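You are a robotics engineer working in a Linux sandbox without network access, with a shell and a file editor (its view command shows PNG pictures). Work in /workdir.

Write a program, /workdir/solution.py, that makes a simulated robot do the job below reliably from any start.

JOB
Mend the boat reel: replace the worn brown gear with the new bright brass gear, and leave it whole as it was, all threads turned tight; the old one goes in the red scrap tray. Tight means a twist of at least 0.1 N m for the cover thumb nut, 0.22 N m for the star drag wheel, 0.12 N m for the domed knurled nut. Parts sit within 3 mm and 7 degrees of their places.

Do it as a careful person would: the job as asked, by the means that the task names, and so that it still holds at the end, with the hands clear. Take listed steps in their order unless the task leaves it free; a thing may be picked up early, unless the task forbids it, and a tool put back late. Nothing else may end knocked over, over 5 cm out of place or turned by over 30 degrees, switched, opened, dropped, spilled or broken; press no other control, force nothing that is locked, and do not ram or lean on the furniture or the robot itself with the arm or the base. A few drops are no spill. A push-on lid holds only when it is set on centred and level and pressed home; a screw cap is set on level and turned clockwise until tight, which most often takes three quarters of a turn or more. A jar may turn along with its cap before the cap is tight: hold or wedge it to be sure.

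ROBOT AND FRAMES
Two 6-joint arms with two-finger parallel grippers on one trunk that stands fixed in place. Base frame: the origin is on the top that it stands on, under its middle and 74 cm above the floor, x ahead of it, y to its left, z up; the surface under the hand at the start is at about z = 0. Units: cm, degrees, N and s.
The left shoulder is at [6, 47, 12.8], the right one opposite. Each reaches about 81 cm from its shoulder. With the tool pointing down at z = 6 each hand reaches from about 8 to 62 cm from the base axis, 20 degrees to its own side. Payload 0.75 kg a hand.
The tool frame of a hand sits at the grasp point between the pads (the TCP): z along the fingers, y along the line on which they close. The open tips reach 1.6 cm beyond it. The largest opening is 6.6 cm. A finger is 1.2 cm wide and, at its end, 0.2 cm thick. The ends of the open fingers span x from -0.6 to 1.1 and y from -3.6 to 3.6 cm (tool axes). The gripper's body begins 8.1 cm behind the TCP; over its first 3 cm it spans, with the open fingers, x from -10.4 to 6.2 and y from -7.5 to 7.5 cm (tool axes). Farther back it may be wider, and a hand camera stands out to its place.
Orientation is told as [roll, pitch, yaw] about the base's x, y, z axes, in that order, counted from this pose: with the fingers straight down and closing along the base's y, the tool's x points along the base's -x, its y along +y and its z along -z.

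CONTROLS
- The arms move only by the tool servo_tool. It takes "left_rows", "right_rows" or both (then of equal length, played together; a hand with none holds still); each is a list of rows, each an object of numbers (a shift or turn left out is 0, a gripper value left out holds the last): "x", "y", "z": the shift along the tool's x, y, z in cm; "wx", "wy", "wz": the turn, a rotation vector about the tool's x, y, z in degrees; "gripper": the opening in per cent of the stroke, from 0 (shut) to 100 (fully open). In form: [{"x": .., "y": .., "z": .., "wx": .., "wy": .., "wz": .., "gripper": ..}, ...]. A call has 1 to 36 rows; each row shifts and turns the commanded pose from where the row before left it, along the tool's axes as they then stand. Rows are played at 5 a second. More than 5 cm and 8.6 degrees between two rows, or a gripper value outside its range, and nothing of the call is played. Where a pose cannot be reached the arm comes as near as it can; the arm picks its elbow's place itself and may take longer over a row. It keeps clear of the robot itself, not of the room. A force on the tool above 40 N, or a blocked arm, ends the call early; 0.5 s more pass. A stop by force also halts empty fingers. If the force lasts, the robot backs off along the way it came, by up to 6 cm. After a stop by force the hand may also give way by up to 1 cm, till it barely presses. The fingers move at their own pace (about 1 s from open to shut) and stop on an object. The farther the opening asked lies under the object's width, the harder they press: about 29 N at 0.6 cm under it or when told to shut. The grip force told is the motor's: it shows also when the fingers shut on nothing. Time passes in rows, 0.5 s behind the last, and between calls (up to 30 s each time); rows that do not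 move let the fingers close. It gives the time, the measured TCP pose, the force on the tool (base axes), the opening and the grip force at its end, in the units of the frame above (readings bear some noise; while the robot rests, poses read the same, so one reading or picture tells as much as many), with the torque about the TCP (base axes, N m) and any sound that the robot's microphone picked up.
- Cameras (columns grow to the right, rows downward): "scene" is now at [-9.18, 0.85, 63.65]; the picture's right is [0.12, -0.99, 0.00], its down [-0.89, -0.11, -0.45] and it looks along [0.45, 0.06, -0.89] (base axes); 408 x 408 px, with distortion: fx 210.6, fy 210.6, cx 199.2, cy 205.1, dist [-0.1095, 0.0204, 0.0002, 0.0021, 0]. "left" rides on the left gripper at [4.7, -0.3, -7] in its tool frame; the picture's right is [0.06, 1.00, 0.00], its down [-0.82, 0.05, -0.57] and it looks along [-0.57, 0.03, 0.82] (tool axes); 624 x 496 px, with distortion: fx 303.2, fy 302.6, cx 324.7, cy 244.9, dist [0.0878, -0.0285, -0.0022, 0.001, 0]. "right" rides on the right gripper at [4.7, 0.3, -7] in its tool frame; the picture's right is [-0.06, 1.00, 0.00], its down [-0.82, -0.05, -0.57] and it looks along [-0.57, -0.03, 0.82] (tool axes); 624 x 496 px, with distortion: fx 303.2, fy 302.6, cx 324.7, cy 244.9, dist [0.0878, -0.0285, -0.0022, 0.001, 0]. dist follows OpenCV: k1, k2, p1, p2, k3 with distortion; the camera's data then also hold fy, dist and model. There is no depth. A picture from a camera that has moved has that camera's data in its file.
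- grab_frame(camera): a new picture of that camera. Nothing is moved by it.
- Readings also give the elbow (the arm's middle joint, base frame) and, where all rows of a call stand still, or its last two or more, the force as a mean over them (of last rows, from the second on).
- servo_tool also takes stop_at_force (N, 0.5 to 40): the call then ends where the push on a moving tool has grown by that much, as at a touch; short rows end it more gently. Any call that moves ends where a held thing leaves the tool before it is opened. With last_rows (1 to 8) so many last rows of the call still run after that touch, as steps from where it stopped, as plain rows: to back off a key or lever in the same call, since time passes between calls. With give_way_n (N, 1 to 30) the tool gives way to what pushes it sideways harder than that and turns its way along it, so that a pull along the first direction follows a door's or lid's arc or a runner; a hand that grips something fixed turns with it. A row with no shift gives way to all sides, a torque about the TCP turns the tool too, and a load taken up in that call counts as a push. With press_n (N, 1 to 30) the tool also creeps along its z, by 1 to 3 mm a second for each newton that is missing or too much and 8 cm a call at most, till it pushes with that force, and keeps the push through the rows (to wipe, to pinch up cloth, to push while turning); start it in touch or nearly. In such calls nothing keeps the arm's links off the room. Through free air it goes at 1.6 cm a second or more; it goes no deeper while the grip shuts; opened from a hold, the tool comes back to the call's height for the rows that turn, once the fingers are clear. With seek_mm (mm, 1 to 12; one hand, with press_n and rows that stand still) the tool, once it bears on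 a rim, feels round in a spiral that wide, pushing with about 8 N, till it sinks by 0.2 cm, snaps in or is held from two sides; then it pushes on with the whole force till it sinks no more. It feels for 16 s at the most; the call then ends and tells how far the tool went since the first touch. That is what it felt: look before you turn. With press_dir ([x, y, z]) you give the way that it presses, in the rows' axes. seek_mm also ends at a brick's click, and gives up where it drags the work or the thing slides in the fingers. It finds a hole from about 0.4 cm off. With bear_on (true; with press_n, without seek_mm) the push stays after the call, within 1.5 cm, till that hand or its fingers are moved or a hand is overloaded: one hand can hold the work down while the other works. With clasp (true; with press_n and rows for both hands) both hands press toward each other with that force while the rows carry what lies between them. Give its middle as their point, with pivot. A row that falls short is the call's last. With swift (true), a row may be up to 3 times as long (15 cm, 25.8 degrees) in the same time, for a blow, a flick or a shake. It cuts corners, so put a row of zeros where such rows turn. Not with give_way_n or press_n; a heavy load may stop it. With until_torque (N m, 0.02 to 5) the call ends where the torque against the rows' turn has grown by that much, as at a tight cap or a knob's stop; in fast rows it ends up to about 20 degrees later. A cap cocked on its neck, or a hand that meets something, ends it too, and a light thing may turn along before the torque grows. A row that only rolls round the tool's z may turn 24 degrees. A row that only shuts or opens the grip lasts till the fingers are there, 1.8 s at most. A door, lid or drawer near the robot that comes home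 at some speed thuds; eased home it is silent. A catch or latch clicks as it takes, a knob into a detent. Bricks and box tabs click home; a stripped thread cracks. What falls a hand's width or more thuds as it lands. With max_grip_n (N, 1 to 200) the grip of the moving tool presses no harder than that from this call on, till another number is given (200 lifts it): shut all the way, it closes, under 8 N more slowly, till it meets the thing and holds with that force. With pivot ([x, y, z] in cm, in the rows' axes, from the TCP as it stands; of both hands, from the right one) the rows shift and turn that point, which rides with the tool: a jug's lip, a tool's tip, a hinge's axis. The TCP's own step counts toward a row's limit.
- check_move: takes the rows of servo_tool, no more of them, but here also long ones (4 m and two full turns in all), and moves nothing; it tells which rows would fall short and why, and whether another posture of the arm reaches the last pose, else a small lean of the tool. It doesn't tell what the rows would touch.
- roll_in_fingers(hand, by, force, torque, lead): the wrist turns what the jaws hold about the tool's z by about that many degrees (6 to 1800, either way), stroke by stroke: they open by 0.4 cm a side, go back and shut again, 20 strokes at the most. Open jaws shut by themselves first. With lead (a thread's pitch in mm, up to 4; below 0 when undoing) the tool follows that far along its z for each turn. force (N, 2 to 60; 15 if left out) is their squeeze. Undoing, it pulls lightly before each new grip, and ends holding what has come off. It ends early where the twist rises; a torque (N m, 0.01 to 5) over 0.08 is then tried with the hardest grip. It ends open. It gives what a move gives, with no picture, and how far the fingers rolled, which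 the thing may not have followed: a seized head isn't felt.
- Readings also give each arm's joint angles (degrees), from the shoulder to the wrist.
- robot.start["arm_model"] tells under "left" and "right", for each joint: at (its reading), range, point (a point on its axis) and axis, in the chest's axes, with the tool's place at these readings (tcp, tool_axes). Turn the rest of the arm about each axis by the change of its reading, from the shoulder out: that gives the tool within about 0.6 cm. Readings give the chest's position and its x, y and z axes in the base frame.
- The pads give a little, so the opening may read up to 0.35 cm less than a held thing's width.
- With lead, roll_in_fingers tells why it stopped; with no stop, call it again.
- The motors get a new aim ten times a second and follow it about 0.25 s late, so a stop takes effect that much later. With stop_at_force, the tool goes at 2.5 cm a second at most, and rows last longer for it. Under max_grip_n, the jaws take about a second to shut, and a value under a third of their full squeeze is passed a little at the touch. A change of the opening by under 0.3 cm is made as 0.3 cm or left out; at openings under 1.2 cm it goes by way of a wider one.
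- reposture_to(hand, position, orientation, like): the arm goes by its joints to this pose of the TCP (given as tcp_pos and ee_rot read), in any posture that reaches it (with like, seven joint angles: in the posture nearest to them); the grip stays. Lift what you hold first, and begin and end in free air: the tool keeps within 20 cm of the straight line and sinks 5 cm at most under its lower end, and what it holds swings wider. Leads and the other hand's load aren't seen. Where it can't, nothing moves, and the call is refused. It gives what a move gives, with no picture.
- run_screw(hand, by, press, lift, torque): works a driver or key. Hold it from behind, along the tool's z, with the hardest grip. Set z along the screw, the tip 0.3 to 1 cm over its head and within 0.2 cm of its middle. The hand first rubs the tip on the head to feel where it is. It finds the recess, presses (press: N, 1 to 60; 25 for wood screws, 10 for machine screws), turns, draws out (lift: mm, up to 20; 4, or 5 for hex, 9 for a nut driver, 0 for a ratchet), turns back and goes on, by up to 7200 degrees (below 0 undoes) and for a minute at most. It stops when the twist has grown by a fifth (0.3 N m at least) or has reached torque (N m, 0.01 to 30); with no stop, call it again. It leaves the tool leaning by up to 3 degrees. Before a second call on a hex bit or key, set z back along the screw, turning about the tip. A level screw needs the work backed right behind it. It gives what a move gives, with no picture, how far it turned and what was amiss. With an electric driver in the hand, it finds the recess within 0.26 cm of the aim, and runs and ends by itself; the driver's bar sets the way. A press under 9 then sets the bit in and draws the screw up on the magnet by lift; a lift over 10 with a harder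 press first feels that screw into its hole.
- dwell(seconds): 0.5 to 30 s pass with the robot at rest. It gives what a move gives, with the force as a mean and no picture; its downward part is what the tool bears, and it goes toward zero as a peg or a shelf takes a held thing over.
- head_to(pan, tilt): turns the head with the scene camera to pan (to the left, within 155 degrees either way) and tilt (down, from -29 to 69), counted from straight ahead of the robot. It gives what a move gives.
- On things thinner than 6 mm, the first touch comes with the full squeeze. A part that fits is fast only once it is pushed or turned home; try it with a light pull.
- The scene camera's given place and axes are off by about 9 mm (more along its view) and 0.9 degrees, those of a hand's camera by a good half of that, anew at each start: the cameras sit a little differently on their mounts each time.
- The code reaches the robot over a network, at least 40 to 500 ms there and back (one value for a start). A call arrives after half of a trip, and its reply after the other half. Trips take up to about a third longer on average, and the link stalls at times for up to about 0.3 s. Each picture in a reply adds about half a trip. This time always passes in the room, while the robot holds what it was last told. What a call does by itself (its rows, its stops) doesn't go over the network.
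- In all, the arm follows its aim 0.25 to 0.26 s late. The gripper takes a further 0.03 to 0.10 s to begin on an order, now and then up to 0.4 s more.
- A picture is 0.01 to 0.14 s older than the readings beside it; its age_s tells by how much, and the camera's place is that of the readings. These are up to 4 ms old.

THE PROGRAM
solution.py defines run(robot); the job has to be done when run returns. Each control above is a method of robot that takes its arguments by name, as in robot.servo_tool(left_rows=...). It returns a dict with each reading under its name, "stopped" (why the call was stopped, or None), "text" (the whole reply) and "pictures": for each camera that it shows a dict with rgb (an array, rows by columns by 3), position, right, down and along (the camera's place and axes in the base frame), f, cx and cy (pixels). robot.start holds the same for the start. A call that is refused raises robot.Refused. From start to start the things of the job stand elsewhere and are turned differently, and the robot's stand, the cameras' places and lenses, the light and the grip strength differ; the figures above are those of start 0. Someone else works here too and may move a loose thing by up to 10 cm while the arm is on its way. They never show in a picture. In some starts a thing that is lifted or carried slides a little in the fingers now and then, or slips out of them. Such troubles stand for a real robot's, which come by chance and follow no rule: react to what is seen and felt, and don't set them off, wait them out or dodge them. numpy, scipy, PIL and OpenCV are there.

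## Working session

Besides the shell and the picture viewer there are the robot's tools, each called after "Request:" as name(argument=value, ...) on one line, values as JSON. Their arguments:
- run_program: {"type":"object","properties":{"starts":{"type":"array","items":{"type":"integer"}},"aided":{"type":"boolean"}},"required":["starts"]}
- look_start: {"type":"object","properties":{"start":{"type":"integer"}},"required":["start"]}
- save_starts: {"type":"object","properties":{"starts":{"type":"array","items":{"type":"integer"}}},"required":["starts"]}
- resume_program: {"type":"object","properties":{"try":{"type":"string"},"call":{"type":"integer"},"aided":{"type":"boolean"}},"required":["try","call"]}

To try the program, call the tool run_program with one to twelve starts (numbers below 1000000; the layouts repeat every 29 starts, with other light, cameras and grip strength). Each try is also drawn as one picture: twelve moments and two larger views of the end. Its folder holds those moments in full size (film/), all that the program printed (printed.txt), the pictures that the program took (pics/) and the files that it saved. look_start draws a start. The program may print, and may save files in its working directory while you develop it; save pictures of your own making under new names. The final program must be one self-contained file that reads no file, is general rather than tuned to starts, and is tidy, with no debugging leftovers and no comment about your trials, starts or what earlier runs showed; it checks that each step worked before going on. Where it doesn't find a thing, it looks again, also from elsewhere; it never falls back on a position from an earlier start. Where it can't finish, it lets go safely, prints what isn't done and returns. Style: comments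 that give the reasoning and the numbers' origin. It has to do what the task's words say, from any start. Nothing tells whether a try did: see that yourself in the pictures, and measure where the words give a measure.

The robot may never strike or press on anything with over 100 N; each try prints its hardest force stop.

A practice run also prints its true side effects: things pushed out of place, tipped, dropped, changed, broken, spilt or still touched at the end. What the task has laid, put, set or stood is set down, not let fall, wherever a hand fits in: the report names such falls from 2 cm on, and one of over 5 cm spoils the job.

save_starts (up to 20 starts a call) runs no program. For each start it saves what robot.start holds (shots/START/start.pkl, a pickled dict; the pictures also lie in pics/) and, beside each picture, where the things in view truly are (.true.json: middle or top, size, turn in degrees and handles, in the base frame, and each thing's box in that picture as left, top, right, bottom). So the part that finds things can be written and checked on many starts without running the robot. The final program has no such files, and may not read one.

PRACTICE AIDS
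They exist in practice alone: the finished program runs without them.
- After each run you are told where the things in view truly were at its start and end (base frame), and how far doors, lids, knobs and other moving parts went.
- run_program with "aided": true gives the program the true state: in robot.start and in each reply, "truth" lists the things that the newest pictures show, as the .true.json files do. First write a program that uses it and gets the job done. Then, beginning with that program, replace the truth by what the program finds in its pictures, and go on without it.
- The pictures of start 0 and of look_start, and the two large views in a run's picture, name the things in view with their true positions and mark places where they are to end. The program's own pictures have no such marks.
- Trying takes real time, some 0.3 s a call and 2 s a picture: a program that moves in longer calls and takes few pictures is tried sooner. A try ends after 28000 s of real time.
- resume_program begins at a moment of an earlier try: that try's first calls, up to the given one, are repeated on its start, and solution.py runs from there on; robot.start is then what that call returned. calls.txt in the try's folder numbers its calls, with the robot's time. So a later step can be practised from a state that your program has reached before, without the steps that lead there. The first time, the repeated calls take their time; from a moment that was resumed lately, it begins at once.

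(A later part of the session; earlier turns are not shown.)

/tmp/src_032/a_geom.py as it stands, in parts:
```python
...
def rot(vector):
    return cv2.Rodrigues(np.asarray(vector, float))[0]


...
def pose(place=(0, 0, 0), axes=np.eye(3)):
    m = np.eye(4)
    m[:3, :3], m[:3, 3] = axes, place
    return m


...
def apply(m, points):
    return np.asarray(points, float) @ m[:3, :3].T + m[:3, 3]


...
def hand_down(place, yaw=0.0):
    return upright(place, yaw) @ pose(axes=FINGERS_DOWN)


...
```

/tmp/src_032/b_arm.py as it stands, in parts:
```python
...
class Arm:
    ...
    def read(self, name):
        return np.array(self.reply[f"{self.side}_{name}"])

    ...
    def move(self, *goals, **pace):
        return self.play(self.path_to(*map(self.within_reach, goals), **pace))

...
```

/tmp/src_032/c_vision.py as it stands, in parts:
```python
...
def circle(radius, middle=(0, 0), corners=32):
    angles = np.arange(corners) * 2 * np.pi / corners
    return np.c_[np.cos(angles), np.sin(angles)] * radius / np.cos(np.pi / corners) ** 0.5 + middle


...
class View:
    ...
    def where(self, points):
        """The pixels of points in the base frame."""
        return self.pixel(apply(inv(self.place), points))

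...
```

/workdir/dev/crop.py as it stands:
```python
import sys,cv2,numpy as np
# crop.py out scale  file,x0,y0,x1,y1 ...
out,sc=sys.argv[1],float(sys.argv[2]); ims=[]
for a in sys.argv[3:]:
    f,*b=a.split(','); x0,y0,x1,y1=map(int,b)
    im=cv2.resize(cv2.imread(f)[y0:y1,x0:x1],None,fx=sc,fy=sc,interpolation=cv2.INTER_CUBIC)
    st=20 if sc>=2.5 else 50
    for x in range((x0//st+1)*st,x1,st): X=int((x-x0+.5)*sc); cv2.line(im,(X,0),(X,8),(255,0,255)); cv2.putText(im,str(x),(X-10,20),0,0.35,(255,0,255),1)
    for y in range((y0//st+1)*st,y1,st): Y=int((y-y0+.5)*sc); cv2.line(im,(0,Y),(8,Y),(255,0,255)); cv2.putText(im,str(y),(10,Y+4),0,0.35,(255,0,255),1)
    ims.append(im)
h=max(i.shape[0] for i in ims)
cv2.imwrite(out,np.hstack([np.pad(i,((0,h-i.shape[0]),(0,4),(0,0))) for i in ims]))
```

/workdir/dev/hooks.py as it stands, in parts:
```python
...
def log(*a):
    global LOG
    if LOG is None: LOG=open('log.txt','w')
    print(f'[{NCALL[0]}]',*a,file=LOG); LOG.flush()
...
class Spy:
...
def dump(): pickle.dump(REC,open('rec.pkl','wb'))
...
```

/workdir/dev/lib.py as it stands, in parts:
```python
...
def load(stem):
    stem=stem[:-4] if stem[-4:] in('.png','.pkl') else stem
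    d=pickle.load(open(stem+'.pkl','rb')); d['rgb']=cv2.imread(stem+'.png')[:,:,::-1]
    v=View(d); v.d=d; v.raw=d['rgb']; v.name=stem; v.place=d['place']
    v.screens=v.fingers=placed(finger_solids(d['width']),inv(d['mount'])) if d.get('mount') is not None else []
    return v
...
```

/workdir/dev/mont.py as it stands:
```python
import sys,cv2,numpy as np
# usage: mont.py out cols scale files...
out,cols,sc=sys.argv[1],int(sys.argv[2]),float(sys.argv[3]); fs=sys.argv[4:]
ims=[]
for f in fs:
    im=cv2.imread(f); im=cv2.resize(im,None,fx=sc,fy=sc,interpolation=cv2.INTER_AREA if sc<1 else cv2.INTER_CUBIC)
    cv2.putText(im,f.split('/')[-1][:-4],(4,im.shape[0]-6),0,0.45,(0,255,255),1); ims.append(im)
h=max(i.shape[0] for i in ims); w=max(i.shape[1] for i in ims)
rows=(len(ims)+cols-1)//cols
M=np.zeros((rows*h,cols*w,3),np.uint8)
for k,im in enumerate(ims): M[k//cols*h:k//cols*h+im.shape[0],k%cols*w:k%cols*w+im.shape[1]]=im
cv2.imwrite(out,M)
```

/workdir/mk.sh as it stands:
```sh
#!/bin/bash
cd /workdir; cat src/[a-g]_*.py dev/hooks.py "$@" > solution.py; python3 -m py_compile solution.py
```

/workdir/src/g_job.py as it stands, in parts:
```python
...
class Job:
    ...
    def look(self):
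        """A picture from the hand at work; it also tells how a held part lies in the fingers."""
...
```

View /tmp/a.png

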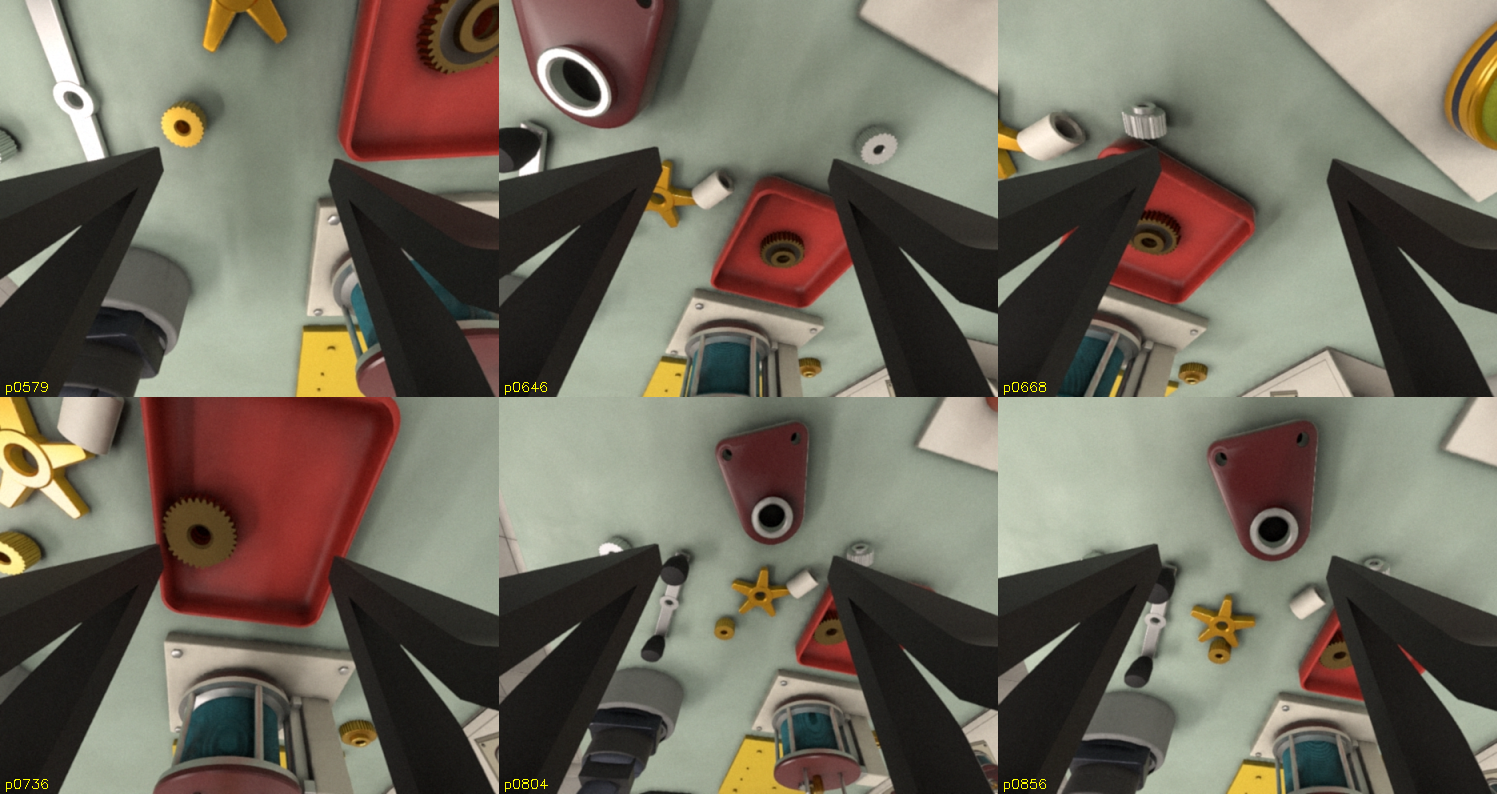

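```bash
cd /workdir && grep "onbench.*near thumb\|onbench.*new gear\|search" runs/032_start2/log.txt | sed 's/ \+/ /g' | cut -c1-170 | head -14; python3 - <<'E'
import pickle,numpy as np
np.set_printoptions(precision=2,suppress=True,linewidth=200)
s=pickle.load(open('/workdir/shots/0/start.pkl','rb'))
for side in('left','right'):
    m=s['arm_model'][side]; print(side,m['at'],m['range']); 
print(np.array(m['axis']).T); print(np.array(m['point']).T, m['tcp'])
E
python3 dev/mont.py /tmp/a.png 3 0.8 runs/032_start2/p0763.png runs/032_start2/p0902.png runs/032_start2/p0994.png
```

```text
[610] onbench p0610 near thumb nut 0.43 [ 16.8 -28.62 0.61 -6.19 -12.77 -78.54] TRUE [9.3, -17.2, 0.7] y-134 t0 [16.3, -27.5, 0.7] y-178 t0
[760] search new gear scene [(0.71, array([ 13.87, -12.9 , 0.4 ]))] TRUE [13.5, -12.2, 0.8] y-55 t0
[763] onbench p0763 new gear 0.71 [ 14.48 -12.72 -0.03 -0.11 -0.07 0.19] TRUE [13.5, -12.2, 0.8] y-55 t0
[768] search new gear p0768 [] TRUE [13.5, -12.2, 0.8] y-55 t0
[771] search new gear p0771 [] TRUE [13.5, -12.2, 0.8] y-55 t0
[774] search new gear p0774 [] TRUE [13.5, -12.2, 0.8] y-55 t0
[777] search new gear scene [(0.44, array([ 41.09, -39.01, 0.4 ]))] TRUE [13.5, -12.2, 0.8] y-55 t0
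[779] search new gear scene [(0.42, array([ 40.66, -39.54, 0.4 ]))] TRUE [13.5, -12.2, 0.8] y-55 t0
[781] search new gear scene [(0.46, array([ 40.61, -38.69, 0.4 ]))] TRUE [13.5, -12.2, 0.8] y-55 t0
[786] search new gear p0786 [(0.51, array([ 14.55, -13.03, 0.4 ]))] TRUE [13.5, -12.2, 0.8] y-55 t0
[789] search new gear p0789 [(0.56, array([ 14.56, -12.69, 0.4 ]))] TRUE [13.5, -12.2, 0.8] y-55 t0
[792] onbench p0792 new gear 0.76 [ 14.51 -12.72 0.02 0.04 -0.03 -3.92] TRUE [13.5, -12.2, 0.8] y-55 t0
[794] onbench p0794 new gear 0.74 [ 14.47 -12.67 0.03 0.16 0.04 -6. ] TRUE [13.5, -12.2, 0.8] y-55 t0
[900] onbench p0900 near thumb nut 0.36 [ 17.21 -28.12 0.57 15.41 -12.64 -77.74] TRUE [9.3, -17.2, 0.7] y-134 t0 [16.3, -27.5, 0.7] y-178 t0
left [49.36, 4.66, 0.01, 65.83, -0.01, 110.22, 49.31] [[-175.0, 175.0], [-104.0, 70.0], [0.0, 0.0], [2.0, 178.0], [-175.0, 175.0], [-105.0, 126.0], [-175.0, 175.0]]
right [60.15, 21.91, 0.0, 40.75, 0.19, 117.99, 60.08] [[-175.0, 175.0], [-104.0, 70.0], [0.0, 0.0], [2.0, 178.0], [-175.0, 175.0], [-105.0, 126.0], [-175.0, 175.0]]
[[ 0.   -0.87  0.   -0.87  0.44 -0.87 -0.01]
 [ 0.    0.5   0.    0.5   0.77  0.5  -0.01]
 [ 1.    0.    0.    0.    0.46  0.   -1.  ]]
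[[  6.     6.     6.    14.32  23.16  27.58  27.5 ]
 [-47.   -47.   -47.   -32.5  -17.09  -9.38  -9.47]
 [ -4.8    0.     0.    25.61  34.8   39.39  28.92]] [27.43, -9.55, 19.42]
```

View /tmp/a.png

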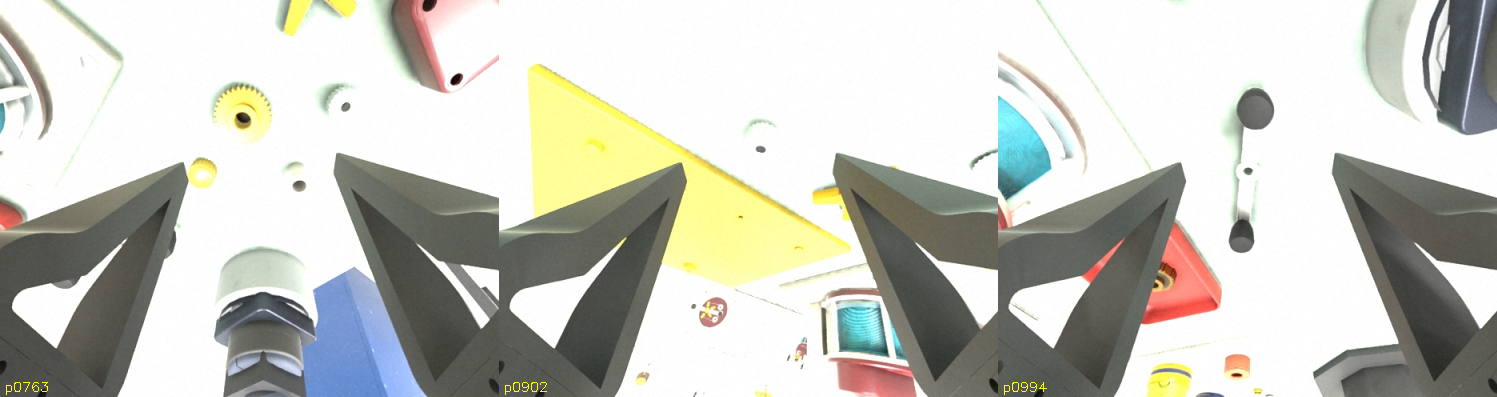

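```bash
cd /workdir && cat dev/lib.py; python3 dev/crop.py /tmp/a.png 4 runs/035_start28/p0668.png,10,100,230,200 runs/035_start28/p0579.png,180,110,280,210; python3 - <<'E'
import cv2,numpy as np
im=cv2.imread('/workdir/runs/032_start2/p0902.png')[:,:,::-1].astype(float)
print(im[165,300:356:2,1].astype(int)); print(im[140:200:2,327,1].astype(int)); print(im[40:80,300:400].std((0,1)),np.median(im[...,1]))
im=cv2.imread('/workdir/runs/035_start28/p0668.png')[:,:,::-1].astype(float); print(im[100:120,280:300].std((0,1)),np.median(im[...,1]))
import glob
for d in sorted(glob.glob('/workdir/runs/03[12]_*')):
    print(d[-8:],[int(np.percentile(cv2.imread(f)[:180,:,1],50)) for f in sorted(glob.glob(d+'/p0*.png'))[8:40:8]],end='; ')
E
```

```text
import glob,pickle,os,sys
for f in sorted(glob.glob('/workdir/src/[a-z]_*.py')): exec(compile(open(f).read(),f,'exec'))
np.set_printoptions(precision=2,suppress=True,linewidth=200)
def load(stem):
    stem=stem[:-4] if stem[-4:] in('.png','.pkl') else stem
    d=pickle.load(open(stem+'.pkl','rb')); d['rgb']=cv2.imread(stem+'.png')[:,:,::-1]
    v=View(d); v.d=d; v.raw=d['rgb']; v.name=stem; v.place=d['place']
    v.screens=v.fingers=placed(finger_solids(d['width']),inv(d['mount'])) if d.get('mount') is not None else []
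    return v
def d6(M): return np.r_[M[:3,3],np.degrees(rotvec(M))]
def draw(v,f,box=160,sc=2,label=''):
    im=cv2.resize(v.raw[...,::-1],None,fx=sc,fy=sc,interpolation=cv2.INTER_CUBIC)
    uv=v.pixel(apply(f.m,f.outline.points)); good=f.good if len(getattr(f,'good',[]))==len(uv) else np.zeros(len(uv))
    for p,g in zip(uv,good): cv2.circle(im,tuple(np.round((p+.5)*sc-.5).astype(int).tolist()),1,(0,255,0) if g else (255,0,255),-1)
    c=np.round(((uv.min(0)+uv.max(0))/2 if len(uv) else v.centre)*sc).astype(int); b=box; im=np.pad(im,((b,b),(b,b),(0,0)))[c[1]:c[1]+2*b,c[0]:c[0]+2*b].copy()
    cv2.putText(im,f"{v.name[-4:]} {f.quality:.2f} {label}",(4,2*b-6),0,.45,(0,255,255),1); return im
def grid(ims,cols):
    ims=ims+[ims[0]*0]*(-len(ims)%cols); return np.vstack([np.hstack(ims[i:i+cols]) for i in range(0,len(ims),cols)])
def bundle(obs,model,p,sig={},radii=(6,4,3,2,2,2),minq=.3):
    "obs: dicts v,m,exp,doubt,screens"
    p=dict(p); p0=dict(p); K=[k for k in p if sig.get(k,.2)>0]
    for r in radii:
        H=np.diag([1/sig.get(k,.2)**2 for k in K]); g=H@np.array([p[k]-p0[k] for k in K])
        S=model(p); dE=[np.vstack([s.samples for s in model({**p,k:p[k]+1e-3})])[:,:3] for k in K]
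        for o in obs:
            v=o['v']; f=o['f']=Fit(v,o['m'],S,o['screens'],o['exp'],o['doubt'],radii=(r,r)); M=o['m']=f.m
            if f.quality<minq*(r<4) or len(f.outline.points)<12: continue
            X=f.outline.points; tg,n,w=f.outline.matches(M,r); uv=v.pixel(apply(M,X)); e=((uv-tg)*n).sum(1); W=.25*w/(1+(e/(.4*r))**2)**2
            Jp=np.stack([((v.pixel(apply(M@from_six(d*1e-4),X))-uv)*n).sum(1)*1e4 for d in np.eye(6)],1)
            Jm=np.stack([((v.pixel(apply(M,d[f.outline.index]))-uv)*n).sum(1)*1e3 for d in dE],1)
            P=np.diag(np.r_[o['doubt'][:3],np.radians(o['doubt'][3:])]**-2.)
            rhs=Jp.T@(W[:,None]*np.c_[Jm,e]); rhs[:,-1]+=P@to_six(inv(o['exp'])@M)
            A=np.linalg.solve(Jp.T@(W[:,None]*Jp)+P,rhs); B=Jm.T@(W[:,None]*(np.c_[Jm,e]-Jp@A))
            H+=B[:,:-1]; g+=B[:,-1]
        for k,d in zip(K,np.linalg.solve(H,g)): p[k]-=d
    print(len(obs),'q',np.mean([o['f'].quality for o in obs]).round(2),'dict('+','.join(f'{k}={v:.2f}' for k,v in p.items())+')')
    return p
[255 255 253 254 245 250 254 254 254 255 255 255 255 255 255 255 255 255
 255 255 255 255 255 255 254 255 255 255]
[255 255 254 255 248 217 198 250 254 255 255 255 255 255 254 255 253 254
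 252 255 255 210 123 121 115 135 255 255 255 255]
[1.14861261 1.16316981 1.16721568] 254.0
[2.24404629 2.25499446 2.32486559] 138.0
1_start1 [155, 134, 143, 127]; _start10 [137, 146, 146, 127]; _start11 [155, 159, 156, 156]; 1_start2 [255, 253, 255, 255]; _start28 [156, 139, 140, 155]; 1_start4 [166, 167, 153, 169]; 1_start5 [159, 142, 135, 56]; 1_start7 [171, 155, 177, 168]; _start10 [138, 132, 141, 133]; _start12 [195, 189, 172, 80]; _start14 [161, 153, 136, 130]; _start17 [179, 154, 146, 113]; 2_start2 [255, 254, 253, 255]; _start20 [154, 167, 133, 140]; _start25 [174, 175, 138, 54]; _start27 [174, 154, 149, 138]; _start28 [148, 153, 127, 106]; 2_start3 [145, 140, 136, 151]; 2_start6 [135, 143, 100, 67]; 2_start9 [163, 163, 145, 152]; 
```

View /tmp/a.png

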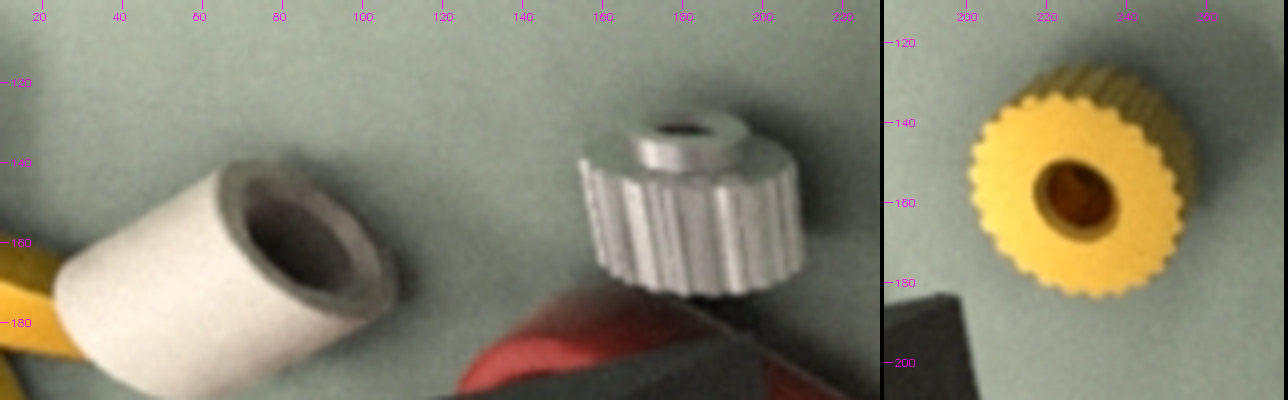

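```bash
cd /workdir && ls runs/035_start28/film runs/034_start3/film | tr '\n' ' '; python3 dev/crop.py /tmp/a.png 3 start0/pics/000_scene.png,40,0,300,150 $(ls runs/035_start28/film/08*),40,130,200,280 $(ls runs/035_start28/film/09*),40,130,200,280
```

```text
runs/034_start3/film: 00_0s.png 01_20s.png 02_39s.png 03_59s.png 04_78s.png 05_99s.png 06_128s.png 07_154s.png 08_184s.png 09_215s.png 10_253s.png 11_294s.png  runs/035_start28/film: 00_0s.png 01_37s.png 02_76s.png 03_116s.png 04_168s.png 05_235s.png 06_328s.png 07_463s.png 08_637s.png 09_752s.png 10_878s.png 11_1015s.png 
```

View /tmp/a.png

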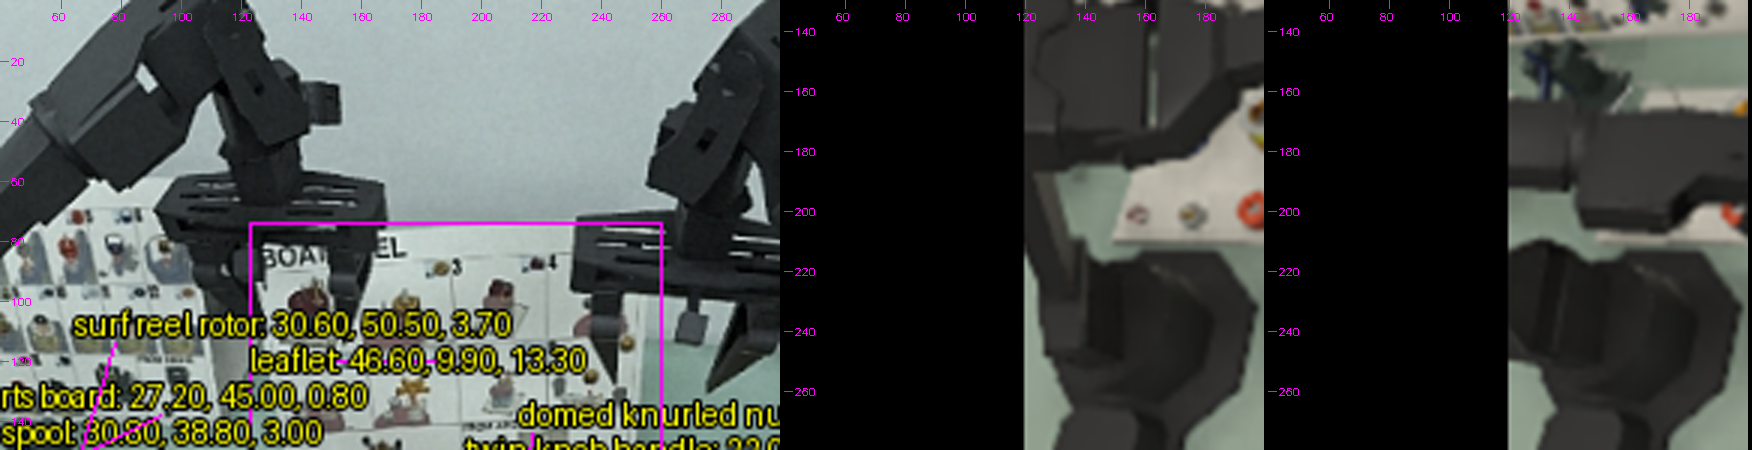

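```bash
cd /workdir && cat > dev/t_shape.py <<'E'
def run(robot):
    robot=Spy(robot); job=Job(robot); L,R=job.hands
    R.move(hand_down((27,-14,27),0))
    g=hand_down((27,10,36),-90)@pose(axes=rot([0,np.radians(-55),0]))
    L.move(g); log(L.pose,np.degrees(L.joints))
    for yaw in (0,90,45):
        R.move(hand_down((27,-14,27),yaw)); v=L.look(); pickle.dump(R.pose,open(v.name+'_R.pkl','wb'))
E
./mk.sh dev/t_shape.py
```

```text
(no output)
```

Request:
run_program(starts=[28], aided=true)

```text
start 28: the program ran to its end; ended at 9 s after 8 calls; force stops 0; side effects: none; picture: runs/036_start28/film.png
truly, at the start (base frame, cm): bright brass gear middle [36.0, -3.1, 0.8], turned -42.0 degrees; gear case cover middle [22.0, 1.0, 9.9], turned -90.0 degrees; twin knob handle middle [22.0, -0.3, 15.6], turned -90.0 degrees; cover thumb nut middle [24.1, 3.8, 11.3], turned -90.0 degrees; cover thumb nut middle [19.9, 3.8, 11.3], turned -90.0 degrees; star drag wheel middle [22.0, -0.5, 13.2], turned -90.0 degrees; domed knurled nut middle [22.0, -0.3, 15.3], turned -90.0 degrees; red scrap tray top [21.3, 18.0, 0.4], turned -90.0 degrees; yellow parts board middle [26.2, -21.0, 0.9], turned -90.0 degrees; red scrap tray middle [21.3, 18.0, 1.1], turned -90.0 degrees; leaflet middle [56.1, -8.4, 13.3], turned -88.0 degrees; surf reel spool middle [30.8, 38.8, 3.0], turned -90.0 degrees; clutch hood middle [20.3, 38.5, 1.7], turned -90.0 degrees
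truly, at the end (base frame, cm): bright brass gear middle [36.0, -3.1, 0.8], turned -42.0 degrees; gear case cover middle [22.0, 1.0, 9.9], turned -90.0 degrees; white spacer sleeve middle [22.0, -0.3, 11.5], turned -90.0 degrees; twin knob handle middle [22.0, -0.3, 15.6], turned -90.0 degrees; cover thumb nut middle [19.9, 3.8, 11.3], turned -90.0 degrees; star drag wheel middle [22.0, -0.5, 13.2], turned -90.0 degrees; domed knurled nut middle [22.0, -0.3, 15.3], turned -90.0 degrees; red scrap tray top [21.3, 18.0, 0.4], turned -90.0 degrees; yellow parts board middle [26.2, -21.0, 0.9], turned -90.0 degrees; leaflet middle [56.1, -8.4, 13.3], turned -88.0 degrees; red scrap tray middle [21.3, 18.0, 1.1], turned -90.0 degrees; surf reel spool middle [30.8, 38.8, 3.0], turned -90.0 degrees; clutch hood middle [20.3, 38.5, 1.7], turned -90.0 degrees
```

```bash
cd /workdir && cat > /tmp/s.py <<'E'
exec(open('/workdir/dev/lib.py').read())
ims=[]
for f in sorted(glob.glob('/workdir/runs/036_start28/p*_R.pkl')):
    v=load(f[:-6]); R=pickle.load(open(f,'rb')); im=(255*(v.raw[...,::-1]/255.)**0.55).astype(np.uint8); im=cv2.resize(im,None,fx=2,fy=2,interpolation=cv2.INTER_CUBIC)
    ax=len(ims)
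    if ax<2:
      for a in range(-10,11,2):
        for z in range(-20,3,2):
            p=np.zeros(3); p[ax]=a; p[2]=z; u=v.where(apply(R,p))*2
            cv2.circle(im,(int(u[0]),int(u[1])),2 if a and z else 3,(0,255,255) if a>0 else (0,0,255) if a<0 else (0,255,0),-1)
    c=(v.where(apply(R,(0,0,-8)))*2).astype(int); ims.append(np.pad(im,((300,300),(300,300),(0,0)))[c[1]:c[1]+600,c[0]:c[0]+600])
cv2.imwrite('/tmp/a.png',np.hstack(ims))
E
python3 /tmp/s.py
```

```text
(no output)
```

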